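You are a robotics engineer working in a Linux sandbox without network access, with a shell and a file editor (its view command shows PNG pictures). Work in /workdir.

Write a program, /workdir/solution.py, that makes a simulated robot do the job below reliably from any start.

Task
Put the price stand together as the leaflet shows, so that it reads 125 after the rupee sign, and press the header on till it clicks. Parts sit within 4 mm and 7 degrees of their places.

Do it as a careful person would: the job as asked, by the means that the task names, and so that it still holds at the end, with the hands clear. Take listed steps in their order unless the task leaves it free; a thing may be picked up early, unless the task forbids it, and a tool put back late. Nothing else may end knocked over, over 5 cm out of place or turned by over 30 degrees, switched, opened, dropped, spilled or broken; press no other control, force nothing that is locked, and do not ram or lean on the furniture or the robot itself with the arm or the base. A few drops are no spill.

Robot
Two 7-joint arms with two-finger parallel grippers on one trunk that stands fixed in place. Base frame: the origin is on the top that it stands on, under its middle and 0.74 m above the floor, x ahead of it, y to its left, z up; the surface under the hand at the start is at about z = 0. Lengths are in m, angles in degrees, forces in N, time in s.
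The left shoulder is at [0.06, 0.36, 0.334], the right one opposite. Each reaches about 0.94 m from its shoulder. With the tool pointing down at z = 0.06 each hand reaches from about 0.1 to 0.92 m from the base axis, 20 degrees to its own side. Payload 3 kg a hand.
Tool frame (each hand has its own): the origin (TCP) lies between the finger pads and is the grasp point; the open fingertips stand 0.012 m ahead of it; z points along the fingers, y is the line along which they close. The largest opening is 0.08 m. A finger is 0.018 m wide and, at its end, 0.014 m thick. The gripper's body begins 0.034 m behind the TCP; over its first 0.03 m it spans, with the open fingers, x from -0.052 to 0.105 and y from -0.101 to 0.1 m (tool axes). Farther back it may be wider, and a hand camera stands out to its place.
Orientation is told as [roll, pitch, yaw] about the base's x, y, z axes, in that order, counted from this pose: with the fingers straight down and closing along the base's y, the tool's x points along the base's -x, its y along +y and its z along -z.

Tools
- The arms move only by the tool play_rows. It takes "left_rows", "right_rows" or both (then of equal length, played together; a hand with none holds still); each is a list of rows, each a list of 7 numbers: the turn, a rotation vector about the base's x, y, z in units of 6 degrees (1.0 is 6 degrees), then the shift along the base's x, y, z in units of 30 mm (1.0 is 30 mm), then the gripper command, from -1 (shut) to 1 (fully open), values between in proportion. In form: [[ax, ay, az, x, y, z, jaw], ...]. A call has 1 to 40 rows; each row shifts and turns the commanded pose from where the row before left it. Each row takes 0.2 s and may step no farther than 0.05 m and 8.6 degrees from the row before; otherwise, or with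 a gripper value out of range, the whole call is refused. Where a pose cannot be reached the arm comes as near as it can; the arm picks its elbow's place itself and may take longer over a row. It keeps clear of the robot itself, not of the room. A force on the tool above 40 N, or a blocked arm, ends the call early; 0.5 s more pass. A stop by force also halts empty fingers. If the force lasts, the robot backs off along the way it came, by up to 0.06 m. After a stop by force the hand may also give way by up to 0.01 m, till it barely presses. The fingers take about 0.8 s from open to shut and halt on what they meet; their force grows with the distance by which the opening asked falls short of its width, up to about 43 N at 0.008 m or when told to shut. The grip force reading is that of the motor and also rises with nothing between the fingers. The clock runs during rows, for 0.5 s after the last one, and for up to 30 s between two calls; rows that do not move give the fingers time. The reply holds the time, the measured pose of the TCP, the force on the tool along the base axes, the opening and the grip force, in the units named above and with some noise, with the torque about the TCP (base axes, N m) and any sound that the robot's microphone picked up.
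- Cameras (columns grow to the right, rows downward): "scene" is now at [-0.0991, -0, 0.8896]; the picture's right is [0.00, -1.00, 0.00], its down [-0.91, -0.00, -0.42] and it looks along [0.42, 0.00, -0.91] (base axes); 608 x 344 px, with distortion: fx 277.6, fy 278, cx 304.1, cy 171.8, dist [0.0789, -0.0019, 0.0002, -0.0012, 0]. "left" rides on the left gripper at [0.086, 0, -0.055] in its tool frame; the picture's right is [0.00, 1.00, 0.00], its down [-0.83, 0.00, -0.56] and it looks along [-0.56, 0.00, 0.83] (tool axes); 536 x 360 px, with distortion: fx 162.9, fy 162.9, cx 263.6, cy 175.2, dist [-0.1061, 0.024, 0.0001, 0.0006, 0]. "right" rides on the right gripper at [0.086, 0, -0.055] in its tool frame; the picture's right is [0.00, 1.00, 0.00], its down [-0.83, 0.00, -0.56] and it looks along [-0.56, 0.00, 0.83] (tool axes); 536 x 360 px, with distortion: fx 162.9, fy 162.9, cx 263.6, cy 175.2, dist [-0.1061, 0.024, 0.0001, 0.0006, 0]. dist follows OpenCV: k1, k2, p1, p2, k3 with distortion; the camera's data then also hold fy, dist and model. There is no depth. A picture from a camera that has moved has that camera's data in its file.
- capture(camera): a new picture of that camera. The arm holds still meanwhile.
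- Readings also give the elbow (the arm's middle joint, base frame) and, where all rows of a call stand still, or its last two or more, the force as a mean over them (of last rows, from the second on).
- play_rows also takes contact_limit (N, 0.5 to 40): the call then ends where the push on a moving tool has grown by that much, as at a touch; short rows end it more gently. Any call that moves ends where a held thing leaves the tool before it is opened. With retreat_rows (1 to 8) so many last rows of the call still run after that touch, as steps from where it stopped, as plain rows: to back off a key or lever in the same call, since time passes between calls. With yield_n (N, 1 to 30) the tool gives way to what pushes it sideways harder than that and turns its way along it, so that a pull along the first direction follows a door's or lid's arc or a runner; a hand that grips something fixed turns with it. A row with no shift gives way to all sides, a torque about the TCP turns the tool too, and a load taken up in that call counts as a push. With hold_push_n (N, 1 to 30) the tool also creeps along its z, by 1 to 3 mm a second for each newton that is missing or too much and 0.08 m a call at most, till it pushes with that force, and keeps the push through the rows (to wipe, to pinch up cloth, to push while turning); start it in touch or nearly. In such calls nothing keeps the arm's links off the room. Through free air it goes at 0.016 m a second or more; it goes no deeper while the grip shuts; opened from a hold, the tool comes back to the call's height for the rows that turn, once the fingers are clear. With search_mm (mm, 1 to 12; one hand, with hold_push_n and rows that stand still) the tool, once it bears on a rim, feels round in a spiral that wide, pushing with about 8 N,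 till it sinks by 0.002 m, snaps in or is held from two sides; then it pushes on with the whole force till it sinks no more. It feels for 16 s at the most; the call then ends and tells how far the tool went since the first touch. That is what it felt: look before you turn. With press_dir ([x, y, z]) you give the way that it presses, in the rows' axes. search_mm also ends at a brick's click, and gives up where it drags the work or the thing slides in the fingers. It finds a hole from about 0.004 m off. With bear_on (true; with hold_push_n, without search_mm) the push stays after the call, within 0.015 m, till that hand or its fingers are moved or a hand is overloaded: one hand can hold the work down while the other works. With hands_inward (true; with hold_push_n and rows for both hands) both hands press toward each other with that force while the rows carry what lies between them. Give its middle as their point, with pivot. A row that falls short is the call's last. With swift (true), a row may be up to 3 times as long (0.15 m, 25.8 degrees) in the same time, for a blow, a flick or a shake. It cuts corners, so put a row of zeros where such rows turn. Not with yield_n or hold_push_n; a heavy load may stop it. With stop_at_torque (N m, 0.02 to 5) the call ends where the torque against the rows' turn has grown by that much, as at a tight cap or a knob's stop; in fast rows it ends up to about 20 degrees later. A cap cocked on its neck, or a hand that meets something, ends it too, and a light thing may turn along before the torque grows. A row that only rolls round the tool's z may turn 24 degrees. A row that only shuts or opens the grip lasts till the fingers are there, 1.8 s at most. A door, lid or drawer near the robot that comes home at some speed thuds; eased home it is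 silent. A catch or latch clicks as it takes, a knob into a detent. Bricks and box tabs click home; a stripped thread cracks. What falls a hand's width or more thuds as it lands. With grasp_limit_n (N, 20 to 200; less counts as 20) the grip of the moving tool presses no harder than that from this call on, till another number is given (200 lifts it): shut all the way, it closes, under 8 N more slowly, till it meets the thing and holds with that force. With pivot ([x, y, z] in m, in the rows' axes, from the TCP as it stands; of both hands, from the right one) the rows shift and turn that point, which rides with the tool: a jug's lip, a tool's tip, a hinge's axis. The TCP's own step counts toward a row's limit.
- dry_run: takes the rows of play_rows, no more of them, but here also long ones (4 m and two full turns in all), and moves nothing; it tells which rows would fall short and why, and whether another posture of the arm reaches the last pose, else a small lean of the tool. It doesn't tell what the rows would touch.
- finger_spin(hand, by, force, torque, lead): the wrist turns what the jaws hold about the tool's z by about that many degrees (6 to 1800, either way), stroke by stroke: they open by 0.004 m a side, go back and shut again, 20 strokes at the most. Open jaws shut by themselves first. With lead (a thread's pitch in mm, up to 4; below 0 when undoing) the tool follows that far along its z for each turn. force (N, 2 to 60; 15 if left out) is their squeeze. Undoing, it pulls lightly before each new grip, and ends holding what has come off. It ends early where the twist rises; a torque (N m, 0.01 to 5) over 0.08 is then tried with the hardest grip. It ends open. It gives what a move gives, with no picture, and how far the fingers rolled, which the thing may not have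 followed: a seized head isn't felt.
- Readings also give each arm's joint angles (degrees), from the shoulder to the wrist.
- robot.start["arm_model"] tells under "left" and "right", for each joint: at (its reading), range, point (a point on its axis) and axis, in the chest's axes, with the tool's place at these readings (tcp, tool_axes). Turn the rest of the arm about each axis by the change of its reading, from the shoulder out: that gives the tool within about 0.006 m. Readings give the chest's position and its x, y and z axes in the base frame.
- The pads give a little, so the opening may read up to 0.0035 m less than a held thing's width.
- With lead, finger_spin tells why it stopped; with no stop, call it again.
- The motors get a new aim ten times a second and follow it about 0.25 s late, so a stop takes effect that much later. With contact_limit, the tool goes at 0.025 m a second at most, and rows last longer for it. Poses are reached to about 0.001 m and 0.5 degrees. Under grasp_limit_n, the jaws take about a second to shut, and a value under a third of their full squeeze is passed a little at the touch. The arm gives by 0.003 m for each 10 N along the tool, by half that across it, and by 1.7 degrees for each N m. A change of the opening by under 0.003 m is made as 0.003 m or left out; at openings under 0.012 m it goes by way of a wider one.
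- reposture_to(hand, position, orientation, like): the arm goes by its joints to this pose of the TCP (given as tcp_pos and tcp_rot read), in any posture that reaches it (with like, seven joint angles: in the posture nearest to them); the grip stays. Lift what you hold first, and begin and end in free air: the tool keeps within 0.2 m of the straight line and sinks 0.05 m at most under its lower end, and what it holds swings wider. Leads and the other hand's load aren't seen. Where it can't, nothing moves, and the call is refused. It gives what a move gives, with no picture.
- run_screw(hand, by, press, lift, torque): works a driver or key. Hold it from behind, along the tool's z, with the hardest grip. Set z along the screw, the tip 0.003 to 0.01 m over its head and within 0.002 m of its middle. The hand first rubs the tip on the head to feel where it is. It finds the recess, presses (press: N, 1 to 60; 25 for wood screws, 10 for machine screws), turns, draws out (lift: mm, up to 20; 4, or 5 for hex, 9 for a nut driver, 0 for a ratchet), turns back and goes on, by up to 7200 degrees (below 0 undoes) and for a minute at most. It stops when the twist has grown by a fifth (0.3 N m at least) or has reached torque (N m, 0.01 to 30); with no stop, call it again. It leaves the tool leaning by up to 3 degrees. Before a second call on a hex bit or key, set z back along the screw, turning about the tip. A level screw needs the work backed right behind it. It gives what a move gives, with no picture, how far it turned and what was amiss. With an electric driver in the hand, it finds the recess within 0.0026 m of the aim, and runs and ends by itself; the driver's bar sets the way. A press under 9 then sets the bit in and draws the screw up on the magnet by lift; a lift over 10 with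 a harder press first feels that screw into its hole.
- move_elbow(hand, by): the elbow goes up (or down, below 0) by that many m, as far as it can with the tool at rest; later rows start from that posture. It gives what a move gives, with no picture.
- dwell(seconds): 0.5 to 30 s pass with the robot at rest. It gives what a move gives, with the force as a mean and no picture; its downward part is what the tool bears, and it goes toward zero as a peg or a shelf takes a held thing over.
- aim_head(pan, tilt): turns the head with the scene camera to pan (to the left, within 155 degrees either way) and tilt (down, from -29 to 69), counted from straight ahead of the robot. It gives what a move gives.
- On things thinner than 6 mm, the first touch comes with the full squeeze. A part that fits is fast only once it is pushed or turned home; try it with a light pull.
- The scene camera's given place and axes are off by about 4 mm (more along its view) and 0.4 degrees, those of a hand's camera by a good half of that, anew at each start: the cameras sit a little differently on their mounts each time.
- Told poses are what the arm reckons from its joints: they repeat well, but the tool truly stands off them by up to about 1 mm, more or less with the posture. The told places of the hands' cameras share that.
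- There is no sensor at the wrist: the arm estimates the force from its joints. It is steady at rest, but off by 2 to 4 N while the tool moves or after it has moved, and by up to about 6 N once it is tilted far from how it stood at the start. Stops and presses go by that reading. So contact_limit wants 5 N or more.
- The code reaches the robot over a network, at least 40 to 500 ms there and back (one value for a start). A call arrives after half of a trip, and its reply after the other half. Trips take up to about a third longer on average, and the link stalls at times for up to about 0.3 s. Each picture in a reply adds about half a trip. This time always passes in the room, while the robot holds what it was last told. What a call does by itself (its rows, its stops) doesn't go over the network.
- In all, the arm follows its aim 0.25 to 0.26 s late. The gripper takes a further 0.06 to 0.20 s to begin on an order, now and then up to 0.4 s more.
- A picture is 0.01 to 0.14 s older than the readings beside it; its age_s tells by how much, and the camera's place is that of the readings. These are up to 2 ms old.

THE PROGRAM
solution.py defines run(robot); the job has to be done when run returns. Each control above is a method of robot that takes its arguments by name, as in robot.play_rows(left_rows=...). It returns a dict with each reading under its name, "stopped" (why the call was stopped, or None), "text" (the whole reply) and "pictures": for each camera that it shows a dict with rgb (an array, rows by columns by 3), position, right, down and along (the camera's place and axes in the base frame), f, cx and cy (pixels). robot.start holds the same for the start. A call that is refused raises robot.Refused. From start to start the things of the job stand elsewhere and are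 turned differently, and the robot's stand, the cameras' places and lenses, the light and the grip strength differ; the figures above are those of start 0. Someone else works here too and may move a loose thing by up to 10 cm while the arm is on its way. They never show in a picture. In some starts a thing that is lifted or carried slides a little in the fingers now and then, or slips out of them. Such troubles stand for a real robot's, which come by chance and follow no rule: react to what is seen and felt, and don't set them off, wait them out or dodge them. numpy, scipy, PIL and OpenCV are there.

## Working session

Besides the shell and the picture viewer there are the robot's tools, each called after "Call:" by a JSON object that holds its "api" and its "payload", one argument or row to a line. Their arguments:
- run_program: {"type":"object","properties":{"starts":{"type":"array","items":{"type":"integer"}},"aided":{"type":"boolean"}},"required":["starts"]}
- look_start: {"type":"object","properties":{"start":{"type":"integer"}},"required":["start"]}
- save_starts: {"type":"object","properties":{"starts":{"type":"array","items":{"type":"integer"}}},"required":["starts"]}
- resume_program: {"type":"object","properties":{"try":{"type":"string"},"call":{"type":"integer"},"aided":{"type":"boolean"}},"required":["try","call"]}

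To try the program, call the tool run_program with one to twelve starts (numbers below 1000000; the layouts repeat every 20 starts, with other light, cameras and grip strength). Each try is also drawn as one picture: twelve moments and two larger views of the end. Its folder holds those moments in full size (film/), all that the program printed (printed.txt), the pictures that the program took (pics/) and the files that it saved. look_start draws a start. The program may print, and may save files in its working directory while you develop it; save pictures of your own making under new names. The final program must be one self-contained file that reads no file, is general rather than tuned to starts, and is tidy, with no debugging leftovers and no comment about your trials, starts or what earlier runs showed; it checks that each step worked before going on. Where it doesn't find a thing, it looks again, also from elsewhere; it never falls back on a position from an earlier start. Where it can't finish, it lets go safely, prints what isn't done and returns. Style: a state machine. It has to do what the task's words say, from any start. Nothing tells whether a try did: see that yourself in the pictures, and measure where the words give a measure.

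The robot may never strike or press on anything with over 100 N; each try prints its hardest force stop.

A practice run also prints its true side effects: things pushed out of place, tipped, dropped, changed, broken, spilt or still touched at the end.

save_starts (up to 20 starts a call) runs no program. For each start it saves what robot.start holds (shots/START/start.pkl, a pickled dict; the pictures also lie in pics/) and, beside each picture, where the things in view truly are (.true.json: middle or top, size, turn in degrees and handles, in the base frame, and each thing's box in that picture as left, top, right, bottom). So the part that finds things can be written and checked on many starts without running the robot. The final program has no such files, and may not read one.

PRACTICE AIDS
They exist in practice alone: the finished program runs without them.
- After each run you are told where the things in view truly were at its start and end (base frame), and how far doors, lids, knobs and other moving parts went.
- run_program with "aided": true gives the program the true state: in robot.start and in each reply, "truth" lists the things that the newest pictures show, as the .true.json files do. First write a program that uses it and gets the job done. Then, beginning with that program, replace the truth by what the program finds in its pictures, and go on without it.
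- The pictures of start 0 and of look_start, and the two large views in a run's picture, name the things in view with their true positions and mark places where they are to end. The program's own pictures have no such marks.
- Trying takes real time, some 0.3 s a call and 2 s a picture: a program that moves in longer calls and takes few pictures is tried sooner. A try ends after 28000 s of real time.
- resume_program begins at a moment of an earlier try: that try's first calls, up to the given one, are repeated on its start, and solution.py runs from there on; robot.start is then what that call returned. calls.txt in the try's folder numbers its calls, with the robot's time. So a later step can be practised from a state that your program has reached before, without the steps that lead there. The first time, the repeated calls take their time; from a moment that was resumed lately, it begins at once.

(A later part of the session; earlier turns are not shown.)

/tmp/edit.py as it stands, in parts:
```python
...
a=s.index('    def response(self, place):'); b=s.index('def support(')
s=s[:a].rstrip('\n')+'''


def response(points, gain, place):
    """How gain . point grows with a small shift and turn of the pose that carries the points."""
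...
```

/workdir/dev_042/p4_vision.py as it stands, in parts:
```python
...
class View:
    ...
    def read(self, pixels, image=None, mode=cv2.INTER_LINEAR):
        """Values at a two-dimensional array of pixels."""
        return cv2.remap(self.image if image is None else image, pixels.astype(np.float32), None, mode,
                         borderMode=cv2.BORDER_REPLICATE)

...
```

Call:
{"api": "run_program", "payload": {
  "starts": [334,335,336,337,338,339,340,341,342,355,358,362]
}}

```text
start 334: the program ran to its end; ended at 461 s after 349 calls; force stops 0; side effects: none; picture: runs/043_start334/film.png
truly, at the start (base frame, m): price stand foot middle [0.295, 0.051, 0.023], turned -2.0 degrees; square stem middle [0.216, 0.295, 0.049], turned -87.0 degrees; price frame middle [0.349, 0.302, 0.057], turned -87.0 degrees; rupee sign tile middle [0.235, -0.159, 0.043], turned -96.0 degrees; figure one tile middle [0.298, -0.23, 0.065], turned -96.0 degrees; figure two tile middle [0.312, -0.103, 0.065], turned -96.0 degrees; figure five tile middle [0.243, -0.095, 0.043], turned -96.0 degrees; offer header middle [0.274, 0.298, 0.053], turned -87.0 degrees; price stand leaflet middle [0.526, 0.114, 0.133], turned -93.0 degrees; figure three tile middle [0.305, -0.167, 0.065], turned -96.0 degrees; tile holder middle [0.27, -0.163, 0.02], turned -96.0 degrees; figure seven tile middle [0.228, -0.223, 0.043], turned -96.0 degrees; parts holder middle [0.284, 0.298, 0.017], turned -87.0 degrees
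truly, at the end (base frame, m): price stand foot middle [0.295, 0.051, 0.023], turned -2.0 degrees; square stem middle [0.295, 0.051, 0.057], turned -92.0 degrees; price frame middle [0.295, 0.051, 0.118], turned -92.0 degrees; rupee sign tile middle [0.298, 0.123, 0.142], turned -92.0 degrees; figure one tile middle [0.297, 0.075, 0.142], turned -92.0 degrees; figure two tile middle [0.295, 0.027, 0.142], turned -92.0 degrees; figure five tile middle [0.294, -0.021, 0.142], turned -92.0 degrees; offer header middle [0.295, 0.051, 0.192], turned -91.0 degrees; rakhi packet middle [-0.035, -0.625, 0.009], turned -87.0 degrees
The header has clicked
Done: the stand reads rupee 1 2 5

start 335: the program ran to its end; ended at 541 s after 429 calls; force stops 0; side effects: none; picture: runs/043_start335/film.png
truly, at the start (base frame, m): price stand foot middle [0.198, 0.027, 0.023], turned -49.0 degrees; square stem middle [0.159, 0.28, 0.049], turned -96.0 degrees; price frame middle [0.291, 0.266, 0.057], turned -96.0 degrees; rupee sign tile middle [0.182, -0.207, 0.043], turned -88.0 degrees; figure one tile middle [0.253, -0.269, 0.065], turned -88.0 degrees; figure two tile middle [0.25, -0.141, 0.065], turned -88.0 degrees; figure five tile middle [0.18, -0.143, 0.043], turned -88.0 degrees; offer header middle [0.216, 0.274, 0.053], turned -96.0 degrees; price stand leaflet middle [0.485, 0.057, 0.133], turned -97.0 degrees; figure three tile middle [0.252, -0.205, 0.065], turned -88.0 degrees; tile holder middle [0.217, -0.206, 0.02], turned -88.0 degrees; figure seven tile middle [0.183, -0.271, 0.043], turned -88.0 degrees; parts holder middle [0.226, 0.273, 0.017], turned -96.0 degrees
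truly, at the end (base frame, m): price stand foot middle [0.198, 0.027, 0.023], turned -49.0 degrees; square stem middle [0.198, 0.026, 0.057], turned -139.0 degrees; price frame middle [0.198, 0.027, 0.118], turned -139.0 degrees; rupee sign tile middle [0.253, 0.073, 0.142], turned -139.0 degrees; figure one tile middle [0.216, 0.042, 0.142], turned -139.0 degrees; figure two tile middle [0.18, 0.011, 0.142], turned -139.0 degrees; figure five tile middle [0.143, -0.021, 0.142], turned -140.0 degrees; offer header middle [0.198, 0.026, 0.192], turned -139.0 degrees; rakhi packet middle [-0.085, -0.675, 0.009], turned -87.0 degrees
Slipped out of the fingers: frame
Slipped out of the fingers: 2
The header has clicked
Done: the stand reads rupee 1 2 5

start 336: the program ran to its end; ended at 650 s after 373 calls; force stops 0; side effects: none; picture: runs/043_start336/film.png
truly, at the start (base frame, m): price stand foot middle [0.309, -0.032, 0.023], turned -120.0 degrees; square stem middle [0.261, 0.215, 0.049], turned -75.0 degrees; price frame middle [0.39, 0.249, 0.057], turned -75.0 degrees; rupee sign tile middle [0.293, -0.26, 0.043], turned -89.0 degrees; figure one tile middle [0.364, -0.323, 0.065], turned -89.0 degrees; figure two tile middle [0.361, -0.195, 0.065], turned -89.0 degrees; figure five tile middle [0.291, -0.196, 0.043], turned -89.0 degrees; offer header middle [0.317, 0.23, 0.053], turned -75.0 degrees; figure three tile middle [0.363, -0.259, 0.065], turned -89.0 degrees; price stand leaflet middle [0.563, -0.04, 0.133], turned -91.0 degrees; figure seven tile middle [0.294, -0.324, 0.043], turned -89.0 degrees; tile holder middle [0.328, -0.26, 0.02], turned -89.0 degrees; parts holder middle [0.327, 0.233, 0.017],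 turned -75.0 degrees
truly, at the end (base frame, m): price stand foot middle [0.28, -0.032, 0.023], turned -120.0 degrees; square stem middle [0.28, -0.032, 0.057], turned -121.0 degrees; price frame middle [0.28, -0.032, 0.118], turned -121.0 degrees; rupee sign tile middle [0.316, 0.03, 0.142], turned -121.0 degrees; figure one tile middle [0.292, -0.011, 0.142], turned -121.0 degrees; figure two tile middle [0.267, -0.052, 0.142], turned -121.0 degrees; figure five tile middle [0.243, -0.094, 0.142], turned -121.0 degrees; offer header middle [0.28, -0.032, 0.192], turned -121.0 degrees; rakhi packet middle [0.015, -0.725, 0.009], turned -87.0 degrees
The header has clicked
Done: the stand reads rupee 1 2 5

start 337: the program ran to its end; ended at 536 s after 322 calls; force stops 0; side effects: none; picture: runs/043_start337/film.png
truly, at the start (base frame, m): price stand foot middle [0.286, 0.063, 0.023], turned -165.0 degrees; square stem middle [0.26, 0.31, 0.049], turned -95.0 degrees; price frame middle [0.393, 0.298, 0.057], turned -95.0 degrees; rupee sign tile middle [0.264, -0.159, 0.043], turned -98.0 degrees; figure one tile middle [0.324, -0.232, 0.065], turned -98.0 degrees; figure two tile middle [0.342, -0.105, 0.065], turned -98.0 degrees; figure five tile middle [0.273, -0.096, 0.043], turned -98.0 degrees; offer header middle [0.318, 0.305, 0.053], turned -95.0 degrees; price stand leaflet middle [0.583, 0.134, 0.133], turned -98.0 degrees; parts holder middle [0.328, 0.304, 0.017], turned -95.0 degrees; figure three tile middle [0.333, -0.169, 0.065], turned -98.0 degrees; tile holder middle [0.298, -0.164, 0.02], turned -98.0 degrees
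truly, at the end (base frame, m): price stand foot middle [0.286, 0.063, 0.023], turned -165.0 degrees; square stem middle [0.286, 0.063, 0.057], turned -75.0 degrees; price frame middle [0.286, 0.063, 0.118], turned -75.0 degrees; rupee sign tile middle [0.267, 0.133, 0.142], turned -75.0 degrees; figure one tile middle [0.279, 0.086, 0.142], turned -75.0 degrees; figure two tile middle [0.292, 0.039, 0.142], turned -75.0 degrees; figure five tile middle [0.304, -0.007, 0.142], turned -75.0 degrees; offer header middle [0.286, 0.063, 0.192], turned -75.0 degrees; rakhi packet middle [0.015, -0.625, 0.009], turned -87.0 degrees
The header has clicked
Done: the stand reads rupee 1 2 5

start 338: the program ran to its end; ended at 589 s after 437 calls; force stops 0; side effects: none; picture: runs/043_start338/film.png
truly, at the start (base frame, m): price stand foot middle [0.163, -0.038, 0.023], turned 76.0 degrees; price frame middle [0.295, 0.236, 0.057], turned -88.0 degrees; rupee sign tile middle [0.177, -0.258, 0.043], turned -95.0 degrees; figure one tile middle [0.241, -0.328, 0.065], turned -95.0 degrees; figure two tile middle [0.252, -0.201, 0.065], turned -95.0 degrees; figure five tile middle [0.183, -0.195, 0.043], turned -95.0 degrees; offer header middle [0.22, 0.233, 0.053], turned -88.0 degrees; price stand leaflet middle [0.431, -0.125, 0.133], turned -91.0 degrees; figure three tile middle [0.247, -0.265, 0.065], turned -95.0 degrees; parts holder middle [0.23, 0.234, 0.017], turned -88.0 degrees; figure seven tile middle [0.171, -0.322, 0.043], turned -95.0 degrees; tile holder middle [0.212, -0.262, 0.02], turned -95.0 degrees
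truly, at the end (base frame, m): price stand foot middle [0.163, -0.038, 0.023], turned 76.0 degrees; square stem middle [0.163, -0.038, 0.057], turned -104.0 degrees; price frame middle [0.164, -0.038, 0.118], turned -104.0 degrees; rupee sign tile middle [0.182, 0.032, 0.142], turned -104.0 degrees; figure one tile middle [0.17, -0.014, 0.142], turned -105.0 degrees; figure two tile middle [0.158, -0.061, 0.142], turned -105.0 degrees; figure five tile middle [0.146, -0.108, 0.142], turned -104.0 degrees; offer header middle [0.164, -0.038, 0.192], turned -104.0 degrees; rakhi packet middle [-0.085, -0.725, 0.009], turned -87.0 degrees
The header has clicked
Done: the stand reads rupee 1 2 5

start 339: the program ran to its end; ended at 674 s after 394 calls; force stops 0; side effects: none; picture: runs/043_start339/film.png
truly, at the start (base frame, m): price stand foot middle [0.215, 0.057, 0.023], turned 80.0 degrees; square stem middle [0.208, 0.264, 0.049], turned -85.0 degrees; price frame middle [0.34, 0.275, 0.057], turned -85.0 degrees; rupee sign tile middle [0.234, -0.213, 0.043], turned -91.0 degrees; figure one tile middle [0.303, -0.279, 0.065], turned -91.0 degrees; figure two tile middle [0.305, -0.151, 0.065], turned -91.0 degrees; figure five tile middle [0.235, -0.149, 0.043], turned -91.0 degrees; offer header middle [0.266, 0.269, 0.053], turned -85.0 degrees; price stand leaflet middle [0.514, 0.102, 0.133], turned -85.0 degrees; figure three tile middle [0.304, -0.215, 0.065], turned -91.0 degrees; parts holder middle [0.276, 0.27, 0.017], turned -85.0 degrees; tile holder middle [0.269, -0.214, 0.02], turned -91.0 degrees; figure seven tile middle [0.233, -0.277, 0.043], turned -91.0 degrees
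truly, at the end (base frame, m): price stand foot middle [0.195, 0.022, 0.023], turned 80.0 degrees; square stem middle [0.195, 0.022, 0.057], turned -100.0 degrees; price frame middle [0.195, 0.022, 0.118], turned -100.0 degrees; rupee sign tile middle [0.207, 0.094, 0.142], turned -100.0 degrees; figure one tile middle [0.199, 0.046, 0.142], turned -100.0 degrees; figure two tile middle [0.191, -0.001, 0.142], turned -100.0 degrees; figure five tile middle [0.183, -0.049, 0.142], turned -100.0 degrees; offer header middle [0.195, 0.022, 0.192], turned -100.0 degrees; rakhi packet middle [-0.035, -0.675, 0.009], turned -87.0 degrees
The header has clicked
Done: the stand reads rupee 1 2 5

start 340: the program ran to its end; ended at 749 s after 432 calls; force stops 0; side effects: none; picture: runs/043_start340/film.png
truly, at the start (base frame, m): price stand foot middle [0.293, 0.029, 0.023], turned -23.0 degrees; square stem middle [0.213, 0.269, 0.049], turned -83.0 degrees; price frame middle [0.345, 0.285, 0.057], turned -83.0 degrees; rupee sign tile middle [0.235, -0.211, 0.043], turned -102.0 degrees; figure one tile middle [0.29, -0.289, 0.065], turned -102.0 degrees; figure two tile middle [0.317, -0.163, 0.065], turned -102.0 degrees; figure five tile middle [0.249, -0.149, 0.043], turned -102.0 degrees; offer header middle [0.271, 0.276, 0.053], turned -83.0 degrees; figure three tile middle [0.303, -0.226, 0.065], turned -102.0 degrees; price stand leaflet middle [0.502, 0.031, 0.133], turned -90.0 degrees; tile holder middle [0.269, -0.219, 0.02], turned -102.0 degrees; figure seven tile middle [0.221, -0.274, 0.043], turned -102.0 degrees; parts holder middle [0.281, 0.277, 0.017], turned -83.0 degrees
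truly, at the end (base frame, m): price stand foot middle [0.293, 0.029, 0.023], turned -23.0 degrees; square stem middle [0.293, 0.029, 0.057], turned -113.0 degrees; price frame middle [0.293, 0.029, 0.118], turned -113.0 degrees; rupee sign tile middle [0.322, 0.096, 0.142], turned -113.0 degrees; figure one tile middle [0.303, 0.051, 0.142], turned -113.0 degrees; figure two tile middle [0.284, 0.008, 0.142], turned -113.0 degrees; figure five tile middle [0.266, -0.037, 0.142], turned -113.0 degrees; offer header middle [0.293, 0.029, 0.192], turned -113.0 degrees; rakhi packet middle [-0.035, -0.675, 0.009], turned -87.0 degrees
Slipped out of the fingers: header
The header has clicked
Done: the stand reads rupee 1 2 5

start 341: the program ran to its end; ended at 649 s after 512 calls; force stops 0; side effects: none; picture: runs/043_start341/film.png
truly, at the start (base frame, m): price stand foot middle [0.28, 0.079, 0.023], turned 134.0 degrees; square stem middle [0.264, 0.323, 0.049], turned -85.0 degrees; price frame middle [0.396, 0.335, 0.057], turned -85.0 degrees; rupee sign tile middle [0.281, -0.16, 0.043], turned -93.0 degrees; figure one tile middle [0.347, -0.228, 0.065], turned -93.0 degrees; figure two tile middle [0.354, -0.1, 0.065], turned -93.0 degrees; figure five tile middle [0.284, -0.096, 0.043], turned -93.0 degrees; offer header middle [0.322, 0.328, 0.053], turned -85.0 degrees; price stand leaflet middle [0.582, 0.102, 0.133], turned -91.0 degrees; figure three tile middle [0.351, -0.164, 0.065], turned -93.0 degrees; parts holder middle [0.332, 0.329, 0.017], turned -85.0 degrees; tile holder middle [0.316, -0.162, 0.02], turned -93.0 degrees; figure seven tile middle [0.277, -0.224, 0.043], turned -93.0 degrees
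truly, at the end (base frame, m): price stand foot middle [0.28, 0.079, 0.023], turned 134.0 degrees; square stem middle [0.28, 0.079, 0.057], turned -136.0 degrees; price frame middle [0.28, 0.079, 0.118], turned -136.0 degrees; rupee sign tile middle [0.333, 0.13, 0.142], turned -136.0 degrees; figure one tile middle [0.298, 0.096, 0.142], turned -136.0 degrees; figure two tile middle [0.263, 0.063, 0.142], turned -135.0 degrees; figure five tile middle [0.228, 0.03, 0.142], turned -136.0 degrees; offer header middle [0.28, 0.079, 0.192], turned -136.0 degrees; rakhi packet middle [0.015, -0.625, 0.009], turned -87.0 degrees
The header has clicked
Done: the stand reads rupee 1 2 5

start 342: the program ran to its end; ended at 551 s after 415 calls; force stops 0; side effects: none; picture: runs/043_start342/film.png
truly, at the start (base frame, m): price stand foot middle [0.226, 0.0, 0.023], turned 168.0 degrees; square stem middle [0.164, 0.261, 0.049], turned -93.0 degrees; price frame middle [0.296, 0.255, 0.057], turned -93.0 degrees; rupee sign tile middle [0.179, -0.209, 0.043], turned -91.0 degrees; figure one tile middle [0.248, -0.273, 0.065], turned -91.0 degrees; figure two tile middle [0.249, -0.145, 0.065], turned -91.0 degrees; figure five tile middle [0.179, -0.145, 0.043], turned -91.0 degrees; offer header middle [0.222, 0.258, 0.053], turned -93.0 degrees; price stand leaflet middle [0.473, -0.008, 0.133], turned -93.0 degrees; figure three tile middle [0.249, -0.209, 0.065], turned -91.0 degrees; figure seven tile middle [0.178, -0.273, 0.043], turned -91.0 degrees; tile holder middle [0.214, -0.209, 0.02], turned -91.0 degrees
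truly, at the end (base frame, m): price stand foot middle [0.265, 0.022, 0.023], turned 168.0 degrees; square stem middle [0.265, 0.022, 0.057], turned -101.0 degrees; price frame middle [0.265, 0.022, 0.118], turned -101.0 degrees; rupee sign tile middle [0.28, 0.093, 0.142], turned -101.0 degrees; figure one tile middle [0.27, 0.046, 0.142], turned -101.0 degrees; figure two tile middle [0.261, -0.001, 0.142], turned -101.0 degrees; figure five tile middle [0.251, -0.049, 0.142], turned -101.0 degrees; offer header middle [0.265, 0.022, 0.192], turned -101.0 degrees; rakhi packet middle [-0.085, -0.675, 0.009], turned -87.0 degrees
The header has clicked
Done: the stand reads rupee 1 2 5

start 355: the program ran to its end; ended at 568 s after 400 calls; force stops 0; side effects: none; picture: runs/043_start355/film.png
truly, at the start (base frame, m): price stand foot middle [0.198, 0.027, 0.023], turned -49.0 degrees; square stem middle [0.159, 0.281, 0.049], turned -96.0 degrees; price frame middle [0.291, 0.267, 0.057], turned -96.0 degrees; rupee sign tile middle [0.182, -0.207, 0.043], turned -88.0 degrees; figure one tile middle [0.254, -0.269, 0.065], turned -88.0 degrees; figure two tile middle [0.25, -0.141, 0.065], turned -88.0 degrees; figure five tile middle [0.18, -0.143, 0.043], turned -88.0 degrees; offer header middle [0.216, 0.274, 0.053], turned -96.0 degrees; price stand leaflet middle [0.485, 0.057, 0.133], turned -97.0 degrees; figure three tile middle [0.252, -0.205, 0.065], turned -88.0 degrees; tile holder middle [0.217, -0.206, 0.02], turned -88.0 degrees; figure seven tile middle [0.184, -0.271, 0.043], turned -88.0 degrees
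truly, at the end (base frame, m): price stand foot middle [0.198, 0.03, 0.023], turned -49.0 degrees; square stem middle [0.198, 0.03, 0.057], turned -139.0 degrees; price frame middle [0.198, 0.03, 0.118], turned -139.0 degrees; rupee sign tile middle [0.253, 0.076, 0.142], turned -139.0 degrees; figure one tile middle [0.217, 0.045, 0.142], turned -139.0 degrees; figure two tile middle [0.18, 0.013, 0.142], turned -139.0 degrees; figure five tile middle [0.143, -0.018, 0.142], turned -139.0 degrees; offer header middle [0.198, 0.03, 0.192], turned -139.0 degrees; rakhi packet middle [-0.085, -0.675, 0.009], turned -87.0 degrees
The header has clicked
Done: the stand reads rupee 1 2 5

start 358: the program ran to its end; ended at 754 s after 451 calls; force stops 0; side effects: none; picture: runs/043_start358/film.png
truly, at the start (base frame, m): price stand foot middle [0.163, -0.038, 0.023], turned 76.0 degrees; square stem middle [0.162, 0.231, 0.049], turned -88.0 degrees; price frame middle [0.295, 0.236, 0.057], turned -88.0 degrees; rupee sign tile middle [0.177, -0.258, 0.043], turned -95.0 degrees; figure one tile middle [0.241, -0.328, 0.065], turned -95.0 degrees; figure two tile middle [0.252, -0.201, 0.065], turned -95.0 degrees; figure five tile middle [0.183, -0.195, 0.043], turned -95.0 degrees; offer header middle [0.22, 0.233, 0.053], turned -88.0 degrees; price stand leaflet middle [0.431, -0.125, 0.133], turned -91.0 degrees; figure three tile middle [0.247, -0.265, 0.065], turned -95.0 degrees; tile holder middle [0.212, -0.262, 0.02], turned -95.0 degrees; figure seven tile middle [0.171, -0.322, 0.043], turned -95.0 degrees
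truly, at the end (base frame, m): price stand foot middle [0.163, -0.038, 0.023], turned 76.0 degrees; square stem middle [0.163, -0.038, 0.057], turned -104.0 degrees; price frame middle [0.163, -0.036, 0.118], turned -104.0 degrees; rupee sign tile middle [0.181, 0.034, 0.14], turned -104.0 degrees; figure one tile middle [0.169, -0.013, 0.141], turned -104.0 degrees; figure two tile middle [0.157, -0.058, 0.143], turned -104.0 degrees; figure five tile middle [0.198, -0.262, 0.02], turned -146.0 degrees; offer header middle [0.22, 0.233, 0.053], turned -88.0 degrees; parts holder middle [0.23, 0.233, 0.017], turned -88.0 degrees; price stand leaflet middle [0.431, -0.125, 0.133], turned -91.0 degrees
Slipped out of the fingers: 5
Not done: 5, header (the fallen part is out of reach)

start 362: the program ran to its end; ended at 689 s after 442 calls; force stops 0; side effects: none; picture: runs/043_start362/film.png
truly, at the start (base frame, m): price stand foot middle [0.226, 0.0, 0.023], turned 168.0 degrees; square stem middle [0.164, 0.261, 0.049], turned -93.0 degrees; price frame middle [0.296, 0.255, 0.057], turned -93.0 degrees; rupee sign tile middle [0.178, -0.209, 0.043], turned -91.0 degrees; figure one tile middle [0.248, -0.273, 0.065], turned -91.0 degrees; figure two tile middle [0.249, -0.145, 0.065], turned -91.0 degrees; figure five tile middle [0.179, -0.145, 0.043], turned -91.0 degrees; offer header middle [0.222, 0.258, 0.053], turned -93.0 degrees; price stand leaflet middle [0.473, -0.008, 0.133], turned -94.0 degrees; figure three tile middle [0.248, -0.209, 0.065], turned -91.0 degrees; tile holder middle [0.213, -0.209, 0.02], turned -91.0 degrees; figure seven tile middle [0.178, -0.273, 0.043], turned -91.0 degrees
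truly, at the end (base frame, m): price stand foot middle [0.252, 0.015, 0.023], turned 168.0 degrees; square stem middle [0.252, 0.015, 0.057], turned -102.0 degrees; price frame middle [0.252, 0.015, 0.118], turned -102.0 degrees; rupee sign tile middle [0.268, 0.086, 0.142], turned -102.0 degrees; figure one tile middle [0.258, 0.039, 0.142], turned -102.0 degrees; figure two tile middle [0.248, -0.009, 0.142], turned -102.0 degrees; figure five tile middle [0.238, -0.056, 0.142], turned -102.0 degrees; offer header middle [0.252, 0.015, 0.192], turned -102.0 degrees; rakhi packet middle [-0.085, -0.675, 0.009], turned -87.0 degrees
The header has clicked
Done: the stand reads rupee 1 2 5
```

View /workdir/runs/043_start358/film.png

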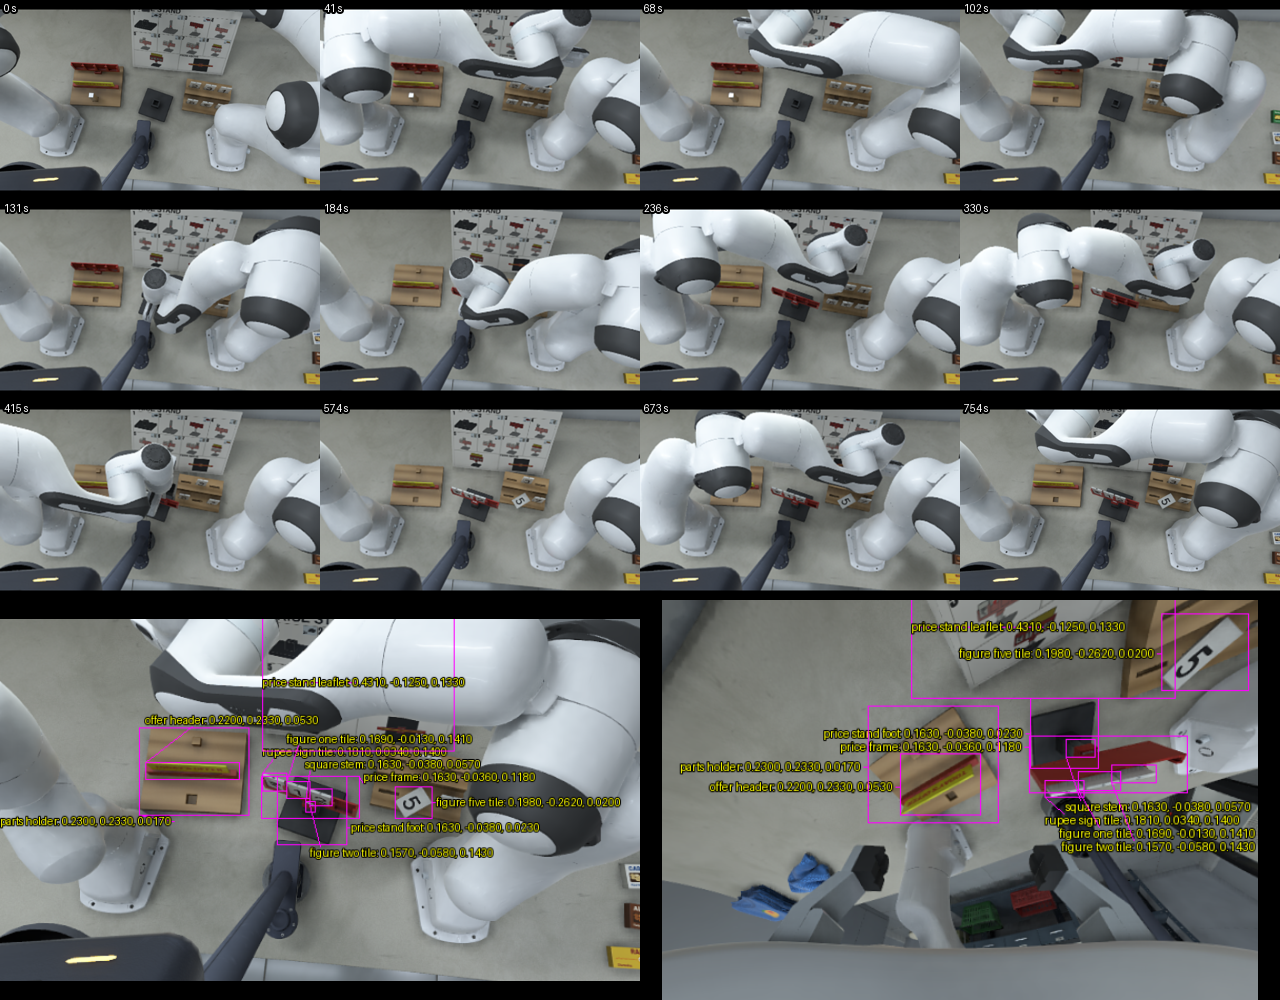

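```bash
cd /workdir; python - <<'EOF'
L=open('/workdir/runs/043_start358/calls.txt').read().splitlines()
s=''
for l in L[300:]:
    p=l.split()
    s+=f"{p[0]}:{p[3][:3]} " 
print(s)
EOF
ls runs/043_start358/pics | grep png | tail -45 | tr '\n' ' '; cat dev/p3_model.py; cat dev/replay.py | head -60
```

```text
301:cap 302:pla 303:pla 304:pla 305:cap 306:pla 307:pla 308:pla 309:pla 310:dry 311:dry 312:dry 313:dry 314:dry 315:pla 316:cap 317:pla 318:cap 319:pla 320:cap 321:pla 322:cap 323:pla 324:cap 325:pla 326:cap 327:pla 328:dry 329:dry 330:dry 331:dry 332:dry 333:dry 334:dry 335:dry 336:dry 337:dry 338:dry 339:dry 340:dry 341:dry 342:dry 343:dry 344:dry 345:pla 346:pla 347:rep 348:rep 349:rep 350:rep 351:rep 352:pla 353:cap 354:pla 355:cap 356:pla 357:cap 358:pla 359:cap 360:dry 361:pla 362:cap 363:pla 364:cap 365:pla 366:cap 367:pla 368:pla 369:pla 370:pla 371:pla 372:pla 373:pla 374:pla 375:pla 376:pla 377:pla 378:rep 379:rep 380:rep 381:rep 382:rep 383:pla 384:cap 385:pla 386:cap 387:pla 388:cap 389:pla 390:cap 391:dry 392:dry 393:dry 394:dry 395:dry 396:pla 397:cap 398:pla 399:cap 400:pla 401:cap 402:pla 403:cap 404:pla 405:cap 406:pla 407:cap 408:pla 409:dry 410:dry 411:dry 412:dry 413:dry 414:dry 415:dry 416:dry 417:dry 418:dry 419:dry 420:dry 421:dry 422:dry 423:dry 424:dry 425:dry 426:dry 427:dry 428:dry 429:dry 430:dry 431:dry 432:dry 433:dry 434:dry 435:dry 436:dry 437:pla 438:pla 439:rep 440:rep 441:rep 442:rep 443:rep 444:pla 445:cap 446:pla 447:cap 448:pla 449:cap 450:pla 451:cap 
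282_left.png 285_left.png 289_left.png 291_left.png 294_left.png 306_left.png 308_left.png 312_left.png 314_left.png 316_left.png 330_left.png 332_left.png 335_left.png 337_left.png 340_left.png 342_left.png 344_left.png 348_left.png 360_left.png 362_left.png 364_left.png 366_left.png 368_left.png 370_left.png 399_right.png 401_right.png 403_right.png 405_right.png 409_right.png 411_right.png 413_right.png 432_left.png 434_left.png 436_left.png 438_left.png 445_left.png 448_left.png 450_left.png 452_left.png 454_left.png 456_left.png 495_right.png 498_right.png 500_right.png 502_right.png # ---------------------------------------------------------------- the things, as boxes
# A thing's origin is the middle of its underside; its front faces -x. Boxes are in
# millimetres: (x from, x to, y from, y to, z from, z to).

# How far a thing may lie from its seat, by what holds it.
ON_TABLE = spread(15, 15, 1.0, 0.15, 0.15, 5.0)
ASTRAY = spread(3, 3, 3, 4.0, 4.0, 4.0)
HELD_OUT = spread(1.5, 1.5, 1.5, 1.5, 1.5, 1.5)
IN_HOLDER = spread(0.5, 0.5, 0.2, 0.15, 0.4, 0.7)
ON_RIB = spread(0.5, 4.0, 0.2, 0.15, 0.4, 0.7)
IN_SOCKET = spread(0.4, 0.4, 0.3, 1.0, 0.7, 2.0)
IN_POCKET = spread(0.5, 0.5, 0.3, 0.3, 1.0, 1.0)
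JUST_GRIPPED = spread(0.2, 1.0, 0.3, 0.1, 0.3, 0.3)
IN_FINGERS = spread(0.2, 0.5, 1.5, 0.3, 0.3, 0.3)
LOOSELY_KNOWN = spread(0.2, 1.5, 2.0, 2.0, 0.3, 0.3)

CORNERS = np.array(list(itertools.product((0, 1), repeat=3)))
EDGES = np.array([(a, b) for a in range(8) for b in range(a) if np.abs(CORNERS[a] - CORNERS[b]).sum() == 1])


def corners(boxes):
    return boxes[:, np.arange(3), CORNERS]


def block(depth, width, bottom, top):
    return [(-depth / 2, depth / 2, -width / 2, width / 2, bottom, top)]


def mirrored(*boxes):
    return list(boxes) + [(a, b, -d, -c, e, f) for a, b, c, d, e, f in boxes]


def socket(outer, bottom, top):
    far, near = outer / 2, 10.35
    return ([(-far, -near, -far, far, bottom, top), (near, far, -far, far, bottom, top)]
            + mirrored((-near, near, near, far, bottom, top)))


class Body:
    """A rigid thing. Its pose is its seat in a parent (a body, an arm or the table) and a fitted error."""

    def __init__(self, name, rounding=0.0, hull=None, **boxes_by_colour):
        self.name = name
        self.colours = [colour for colour, boxes in boxes_by_colour.items() for _ in boxes]
        self.boxes = np.vstack(list(boxes_by_colour.values())).reshape(-1, 3, 2) * MM
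        self.hull = self.boxes if hull is None else np.reshape(hull, (-1, 3, 2)) * MM
        self.height = self.boxes[:, 2, 1].max()
        self.rounding = np.broadcast_to(rounding, len(self.boxes)) * MM       # of each box's edges
        self.middle = pose((0, 0, self.height / 2))
        self.least_support = 0.32 if "metal" in self.colours else 0.52      # metal mirrors what is behind it
        self.put(None, None, ON_TABLE)

    def put(self, parent, seat, play, pivot=(0, 0, 0)):
        self.parent, self.seat, self.play = parent, seat, play
        self.pivot = pose(pivot)
        self.error = np.zeros(6)

    def chain(self):
        """This body and those that carry it."""
        return [self] + (self.parent.chain() if isinstance(self.parent, Body) else [])

    def known(self):
        return all(body.seat is not None for body in self.chain())

    def held(self):
        return isinstance(self.parent, Arm)

    def in_parent(self):
        return self.seat @ self.pivot @ nudge(self.error) @ inv(self.pivot)

    def pose(self, tool=None):
        if self.held():
            return (self.parent.pose if tool is None else tool) @ self.in_parent()
        return self.in_parent() if self.parent is None else self.parent.pose() @ self.in_parent()


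@contextlib.contextmanager
def unchanged(things):
    """Try something out: afterwards these things are as they were."""
    kept = [dict(vars(thing)) for thing in things]
    try:
        yield
    finally:
        for thing, state in zip(things, kept):
            vars(thing).update(state)


def make_foot():
    return Body("foot", (5.5, 0, 0, 0, 0), dark=block(125.4, 125.4, 0, 14.6) + socket(33.6, 14.6, 45.5))


def make_stem():
    return Body("stem", 0.9, metal=block(19.6, 19.6, 0, 84.7))


def make_frame():
    plates = [(3, 7, -99, 99, 20.3, 78), (-7, 3, -99, 99, 20.3, 29), (-7, -3, -99, 99, 29, 33)]
    walls = block(6, 3.3, 29, 78) + mirrored((-3, 3, 46.55, 49.85, 29, 78), (-3, 3, 94.8, 99, 29, 78))
    lips = [(-7, -3, -5.5, 5.5, 33, 78)] + mirrored((-7, -3, 42.7, 53.7, 33, 78), (-7, -3, 90.9, 99, 33, 78))
    return Body("frame", 0.9, block(14, 198, 20.3, 78) + block(30, 30, 0, 20),
                red=plates + walls + lips + socket(30, 0, 20))


def make_header():
    return Body("header", 0.9, red=block(14, 197.8, 0, 25.3), yellow=block(4, 169.8, 25.3, 70.1))


def make_tile(name):
    return Body(name, white=block(4.8, 43.7, 0, 69.9))


def make_board():
    return Body("parts holder", wood=block(190.2, 219.8, 0, 17.9))


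def make_rack():
    return Body("tile holder", wood=[(-69.8, 0, -99.8, 99.8, 0, 16.8), (0, 69.8, -99.8, 99.8, 0, 39)])


def make_fingers(opening):
    inner = opening / 2 / MM
    return Body("fingers", robot=mirrored((-10, 10, inner - 0.5, inner + 15.5, -13, 12),
                                          (-11, 11, inner, inner + 22, -40, -6),
                                          (-12, 12, inner, inner + 28, -40, -14)))


def make_hand():
    return Body("hand", grey=[(-33, 33, -101, 101, -130, -34), (-52, 105, -30, 30, -100, -34)])


HAND = make_hand()
WRIST = Body("wrist", robot=block(100, 100, -330, -130))
LEAFLET, LEAFLET_LEAN = Body("leaflet", white=[(0, 50, -210, 210, 0, 297)]), 27
RIB_AND_PEG = Body("rib and peg", wood=[(-12.7, -7.7, -89, 89, 18, 33), (55, 74.6, -9.8, 9.8, 18, 33)])
TABLE_TOP = Body("table", table=block(4000, 4000, -100, 0))
MAST = Body("mast", robot=block(110, 110, 0, 60) + block(90, 70, 60, 140) + block(50, 50, 140, 900))
ARM_BASE = Body("arm's base", robot=[(-150, 75, -75, 75, 0, 140), (-150, 30, -100, 100, 0, 140)])

BOARD_SEATS = {"stem": (-0.0681, 0, 0.006), "header": (-0.0102, 0, 0.018), "frame": (0.0648, 0, 0.018)}
RACK_SEATS = [(x, y, z) for x, z in ((-0.035, 0.008), (0.035, 0.030)) for y in (0.064, 0.0, -0.064)]
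POCKETS = {"rupee": 0.0727, "1": 0.0242, "2": -0.0242, "5": -0.0727}


def cast(origin, rays, solids):
    """What the rays meet first among (pose, boxes) solids: ray length, running box number, face normal."""
    nearest, number, normal = np.full(len(rays), np.inf), np.full(len(rays), -1), np.zeros((len(rays), 3))
    each, first = np.arange(len(rays)), 0
    for place, boxes in solids:
        local = rays @ place[:3, :3] + 1e-12
        cuts = (boxes - carry(inv(place), origin)[:, None])[None] / local[:, None, :, None]
        enters, leaves = np.minimum(cuts[..., 0], cuts[..., 1]), np.maximum(cuts[..., 0], cuts[..., 1])
        length = enters.max(2)
        length[(length > leaves.min(2)) | (length <= 0)] = np.inf
        box = length.argmin(1)
        axis = enters[each, box].argmax(1)
        closer = length[each, box] < nearest
        nearest[closer] = length[each, box][closer]
        number[closer] = first + box[closer]
        normal[closer] = (-np.sign(local[each, axis])[:, None] * place[:3, :3].T[axis])[closer]
        first += len(boxes)
    return nearest, number, normal


def gap(body, place, other, other_place):
    """The widest slab that parts two bodies along one of their axes; below 0 where they meet."""
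    axes = np.vstack([place[:3, :3].T, other_place[:3, :3].T])
    spans = []
    for thing, where in ((body, place), (other, other_place)):
        half = np.diff(thing.boxes, axis=2)[..., 0] / 2
        spans.append((carry(where, thing.boxes.mean(2)) @ axes.T, half @ np.abs(axes @ where[:3, :3]).T))
    (middle, reach), (other_middle, other_reach) = spans
    return (np.abs(middle[:, None] - other_middle) - reach[:, None] - other_reach).max(2).min()


"""replay.py RUN [calls at which to draw the fit ...]: feeds the recorded replies to the present code"""
import sys,os,pickle,glob
src=''.join(open(f'/workdir/dev/{f}.py').read() for f in('p1_geo','p2_arm','p3_model','p4_vision','p4b_search','p5_job','debug'))
open('/tmp/src.py','w').write(src); exec(compile(src,'/tmp/src.py','exec'))
o=open('/workdir/dev/off.py').read(); exec(o[o.index('def overlay'):])
class Done(BaseException): pass
class Fake:
    replay=True
    class Refused(Exception): pass
    def __init__(s,run,stop=1e9):
        f=sorted(glob.glob(f'/workdir/runs/*{run}*/rec.pkl'))[-1]; s.pics=sorted(glob.glob(f[:-7]+'pics/*.png'),key=lambda n:int(os.path.basename(n).split('_')[0])); s.pics=[p for p in s.pics if not os.path.basename(p).startswith('000_')]
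        d=pickle.load(open(f,'rb')); s.start=d['start']; s.calls=d['calls']; s.i=0; s.stop=stop
    def __getattr__(s,name):
        def call(**kw):
            if s.i>=min(len(s.calls),s.stop): raise Done
            j=s.i
            if name=='capture':
                while j<len(s.calls) and s.calls[j][0]!='capture': j+=1
                if j>=len(s.calls): raise Done
            elif s.calls[j][0]!=name:
                if name=='dry_run': return dict(text='every row is in reach')
                while s.calls[j][0]=='dry_run': j+=1
                if s.calls[j][0]!=name: return s.last
            s.i=j+1; r=s.calls[j][2]
            if isinstance(r,str): raise s.Refused(r)
            if name=='capture':
                k=sum(c[0]=='capture' for c in s.calls[:j]); rgb=cv2.imread(s.pics[k])[...,::-1].copy(); cam,p=list(r['pictures'].items())[0]
                assert int(rgb.sum())==p['rgb'],(k,s.pics[k]); r=dict(r,pictures={cam:dict(p,rgb=rgb)})
            if 'left_width' in r: s.last=r
            return r
        return call
if __name__=='__main__':
    at=[int(a) for a in sys.argv[2:]]; F=Fake(sys.argv[1],max(at)+1 if at else 1e9); ims=[]; os.chdir('/tmp')
    def hook(job,roots):
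        if F.i in at: ims.extend(overlay(v,job.scene(),job.scene())[:,270:-270] for v in job.views[-3:])
    _HOOK=hook
    try: run(F)
    except Done: pass
    if ims: sheet(ims,3)
```

```bash
cd /workdir && python - <<'EOF'
import cv2,numpy as np
d='runs/043_start358/'
ims=[cv2.imread(d+'pics/%s.png'%n) for n in('360_left','364_left','368_left','409_right','448_left','452_left')]
cv2.imwrite('/tmp/a.png',np.vstack([np.hstack(ims[:3]),np.hstack(ims[3:])]))
EOF
cat dev/p4b_search.py; cat dev/stray2.py; cat dev/bd.sh
```

```text
# ---------------------------------------------------------------- searching for a fallen part

def fresh_edges(view, scene):
    """Per pixel, the edges that no known thing explains, as a vector of twice their angle."""
    right, down = (cv2.Sobel(view.image, -1, *axis, scale=1 / 8) for axis in ((1, 0), (0, 1)))
    doubled = np.stack([(right ** 2 - down ** 2).sum(2), 2 * (right * down).sum(2)], -1)
    doubled = cv2.GaussianBlur(doubled, (0, 0), 0.8)
    doubled /= norm(doubled, axis=2, keepdims=True) + 0.04 ** 2
    for body in scene:
        outline = Outline(view, body, scene, 0.5)
        dashes = outline.pixels[:, None] + outline.across[:, None, ::-1] * [(-4, 4), (4, -4)]
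        cv2.polylines(doubled, list(np.round(dashes).astype(np.int32)), False, (0, 0), 5)
    doubled[int(CLEAR_ROWS * len(doubled)):] = doubled[:4] = doubled[:, :4] = doubled[:, -4:] = 0
    return doubled


def agreement(view, edges, pixels, along):
    """How well the pictured edges run in these directions at these pixels."""
    seen = view.read(pixels.reshape(len(pixels), -1, 2), edges).reshape(pixels.shape)
    x, y = along[..., 0], along[..., 1]
    return ((seen[..., 0] * (y * y - x * x) - seen[..., 1] * 2 * x * y) / (x * x + y * y + 1e-6)).clip(-0.2, 0.8)


def find_leaflet(views, scene, nearest):
    """The pose of the leaflet, whose lower edge lies beyond this x; None if the views do not show it."""
    ends = corners(LEAFLET.boxes)[0, [0, 1, 3, 2, 0]]
    rim = np.vstack([np.linspace(start, end, 16) for start, end in zip(ends, ends[1:])])
    shifts = np.array(list(itertools.product(nearest + np.arange(0, 0.15, 0.005), span(0.3, 0.008), [0])))
    edges = [3 * cv2.GaussianBlur(fresh_edges(view, scene), (0, 0), 3) for view in views]
    best, found = 8.0 * len(views), None
    for yaw in span(12, 2):
        turn, scores = pose(yaw=yaw, pitch=LEAFLET_LEAN), 0
        for view, field in zip(views, edges):
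            pixels = view.project(carry(turn, rim) + shifts[:, None])
            scores = scores + agreement(view, field, pixels[:, 1:], np.diff(pixels, axis=1)).sum(1)
        if scores.max() > best:
            best, found = scores.max(), shifted(turn, shifts[scores.argmax()] - (0.007, 0, 0))
    return found


def hull_corners(body, places):
    return np.einsum("nij,bkj->nbki", places[:, :3, :3], corners(body.hull)) + places[:, None, None, :3, 3]


def likeness(views, edges, body, places):
    """How well the body's hull at each of many poses matches the edges and the colours in the views."""
    points, total, weight = hull_corners(body, places), 0, 0
    for view, field in zip(views, edges):
        eye = np.einsum("nji,nj->ni", places[:, :3, :3], view.camera()[:3, 3] - places[:, :3, 3])[:, None]
        beyond = (eye > body.hull[:, :, 1]) * 1 - (eye < body.hull[:, :, 0])
        facing = (beyond[:, :, None] * (CORNERS[EDGES].sum(1) - 1) > 0).any(-1)
        pixels = view.project(points).astype(np.float32)
        start, along = pixels[:, :, EDGES[:, 0]], pixels[:, :, EDGES[:, 1]] - pixels[:, :, EDGES[:, 0]]
        line = start[..., None, :] + along[..., None, :] * np.linspace(0.1, 0.9, 5, dtype=np.float32)[:, None]
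        merit, length = agreement(view, field, line, along[..., None, :]).mean(-1), norm(along, axis=-1) + 1e-3
        inner = 0.7 * line[..., 2, :] + 0.3 * pixels.mean(2, keepdims=True)
        for box, colour in zip(range(len(body.hull)), (body.colours[0], body.colours[-1])):
            if colour in view.masks:
                merit[:, box] += 0.4 * view.read(inner[:, box], view.masks[colour])
        total = total + (merit * facing * length ** 0.7).sum((1, 2))
        weight = weight + (facing * length ** 0.7).sum((1, 2))
    return total / weight


def best_unlike(body, places, scores, count, apart):
    """The indices of the best poses whose hulls differ by this much."""
    shapes = np.sort(hull_corners(body, places), axis=2).reshape(len(places), -1)
    left, chosen = np.argsort(-scores), []
    while len(left) and len(chosen) < count:
        chosen.append(left[0])
        left = left[np.abs(shapes[left] - shapes[left[0]]).max(1) > apart]
    return chosen


def resting_places(views, body, scene, near, scatter):
    """Poses in which a part may have come to rest after a fall from this one: random guesses, bettered in rounds."""
    random, count = np.random.default_rng(round(scatter / MM)), 80000
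    middle, sharp = body.middle[:3, 3], [fresh_edges(view, scene) for view in views]

    def lowest(places):
        return hull_corners(body, places)[..., 2].min((1, 2))

    def rate(places):
        batches = np.array_split(places, len(places) // 4000 + 1)
        afloat = np.maximum(0, np.abs(lowest(places) - 0.02) - 0.022)
        to_base = norm(np.abs((places @ body.middle)[:, :2, 3]) - np.abs(views[0].arm.shoulder[:2]), axis=1)
        return (np.concatenate([likeness(views, edges, body, batch) for batch in batches])
                - 20 * afloat - 20 * np.maximum(0, 0.12 - to_base))

    upright = random.random(count) < 0.25
    yaw = np.where(upright, heading(near) + random.normal(0, 15, count), random.uniform(0, 360, count))
    pitch = np.where(upright, 0, random.choice((-90, 90), count)) + random.normal(0, 18, count)
    places = np.tile(np.eye(4), (count, 1, 1))
    places[:, :3, :3] = Rotation.from_euler("ZYX", np.c_[yaw, pitch, random.normal(0, 8, count)], True).as_matrix()
    places[:, :3, 3] = near[:3, 3] - places[:, :3, :3] @ middle
    places[:, :2, 3] += random.normal(0, 1, (count, 2)) * np.where(upright, scatter / 3, scatter)[:, None]
    places[:, 2, 3] += random.choice((0, 0, 0.018, 0.018, 0.039), count) - lowest(places)
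    for blur, rounds, keep in ((4.0, 12, 400), (2.5, 30, 80), (1.2, 60, 12)):
        edges = [(1 + 0.6 * blur) * cv2.GaussianBlur(field, (0, 0), blur) for field in sharp]
        scores = rate(places)
        chosen = np.argsort(-scores)[:2000]
        places, scores = places[chosen], scores[chosen]
        for _ in range(rounds):
            steps = random.normal(0, blur, (len(places), 6)) * random.uniform(0, 1.5, (len(places), 1))
            others = places.copy()
            others[:, :3, :3] = Rotation.from_rotvec(1.5 * DEG * steps[:, 3:]).as_matrix() @ places[:, :3, :3]
            others[:, :3, 3] += (places - others)[:, :3, :3] @ middle + MM * steps[:, :3]
            other_scores = rate(others)
            places[other_scores > scores] = others[other_scores > scores]
            scores = np.maximum(scores, other_scores)
        chosen = best_unlike(body, places, scores, keep, 0.005)
        places, scores = places[chosen], scores[chosen]
    return places, scores


def find_fallen(views, body, scene, near, scatter):
    """The support and the pose of the likeliest place of a part that fell from this pose, the right way round."""
    sign = np.array([name == body.name for name in SIGNS])

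    def settle(place):
        return trial(views, body, scene + [body], place, ASTRAY, (3, 2, 1.5, 1.5))

    def possible(place):
        return (gap(body, place, TABLE_TOP, pose()) > -0.004 and
                all(gap(body, place, other, other.pose()) > (-0.005 if other.parent else -0.014) for other in scene))

    def lettering(place):
        body.put(None, place, ASTRAY)
        scores = read_sign(views, body, scene + [body]) if sign.any() else sign
        return scores @ sign - 0.6 if scores.any() else 0.0

    def remoteness(place):
        return norm(place[:3, 3] - near[:3, 3] * (1, 1, 0)) - 0.005 * np.trace(place[:3, :3].T @ near[:3, :3])

    body.put(None, None, ASTRAY, body.middle[:3, 3])
    guesses, scores = resting_places(views, body, scene, near, scatter)
    fits = [(*settle(guess), score) for guess, score in zip(guesses, scores)]
    quality, place, _ = max(fits, key=lambda entry: possible(entry[1]) * (entry[0] + entry[2]))
    flips = pose(), pose(yaw=180), pose(pitch=180), pose(roll=180)
    ways = [settle(way) for way in sorted((place @ body.middle @ flip @ inv(body.middle) for flip in flips),
                                          key=remoteness)]
    with unchanged([body]):
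        merits = np.array([quality + lettering(way) for quality, way in ways])
    quality, place = ways[np.argmax(merits > merits.max() - (0.25 if ways[0][1][2, 2] > 0.7 else 0.05))]
    return quality * possible(place), place


"""offline: find each dropped part, then list the grips"""
import sys,os; flt=sys.argv[1:]; __name__='m'
exec(open('/workdir/dev/stray.py').read())
class R: pass
r=R(); r.start=pickle.load(open('/workdir/shots/0/start.pkl','rb'))
cache=pickle.load(open('/tmp/found.pkl','rb')) if os.path.exists('/tmp/found.pkl') else {}
def show(p): return p and 'c%.1f %s'%(p.cost,(p.grip[:3,3]*1e3).round())
for tag,d,views,scene,earlier in cases(flt):
    j=Job(r); views[0].arm.shoulder=j.arm.shoulder; name=d['name']
    for tile,n in zip(j.tiles,['5','rupee','7','2','3','1']): tile.name=n; j.parts[n]=tile
    for b in j.bodies:
        P=d['scene'].get(b.name)
        if b in j.roots: b.put(None,P,ON_TABLE)
        else: b.put(None if P is None else j.board,None if P is None else inv(d['scene']['parts holder'])@P,IN_HOLDER)
    j.todo=[name]; part=j.part; near=pose(d['at'],heading(d['home']))@pose((0,0,-0.066)); t=time.time()
    if tag not in cache:
        for scatter,_ in SEARCHES[:2]:
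            q,P=find_fallen(views,part,j.scene()+earlier,near,scatter); print('q%.2f'%q,end=' ')
            if q>part.least_support+0.15: break
            P=None
        cache[tag]=P; pickle.dump(cache,open('/tmp/found.pkl','wb'))
    P=cache[tag]
    if P is None: print(tag,'not found'); continue
    part.put(None,P,ASTRAY); c=carry(P,[0,0,part.height/2]); tr=d['truth'][NAMES[name]]
    print('%-11s'%tag,(c*1e3).round(),(c-tr['centre'])*1e3,'t%d/%d up%d'%(np.degrees(np.arccos(P[2,2])),tr['tilt'],-P[2,0]>0),end=' ')
    earlier.append(make(name)); earlier[-1].put(None,P,ASTRAY)
    for n in ORDER[:ORDER.index(name)]: j.parts[n].put(j.kinds[n].carrier,j.kinds[n].seat,IN_SOCKET)
    for arm,other in((j.arm,j.idle),(j.idle,j.arm)):
        part.put(None,P,ASTRAY); j.other_hand=[]
        a=next(j.plans(arm,part,j.kind),None); b=next(j.plans(arm,part,LYING[name]),None); c=None
        if b:
            T=arm.offering(b.grip)[1]; part.put(None,T@inv(b.grip),ASTRAY); j.other_hand=[make_hand(),make_fingers(LYING[name].thickness)]
            for s in j.other_hand: s.put(None,T,ASTRAY)
            c=next(j.plans(other,part,j.kind),None)
        print('|',arm.side[0].upper(),'top',show(a),'side',show(b),'take',show(c),end=' ')
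    print('%.0fs'%(time.time()-t),flush=True)
#!/bin/bash
# debug build that drops the named parts once; ONLY="stem frame header" shortens the job
cd /workdir; dev/build.sh debug >/dev/null; echo "_DROP='$*'.split()" >> solution.py
[ -n "$ONLY" ] && echo "ORDER[:]='$ONLY'.split(); Job.finish=lambda j: j.rise()" >> solution.py
cat dev/drop2.py >> solution.py; python -m py_compile solution.py; rm -rf __pycache__
```

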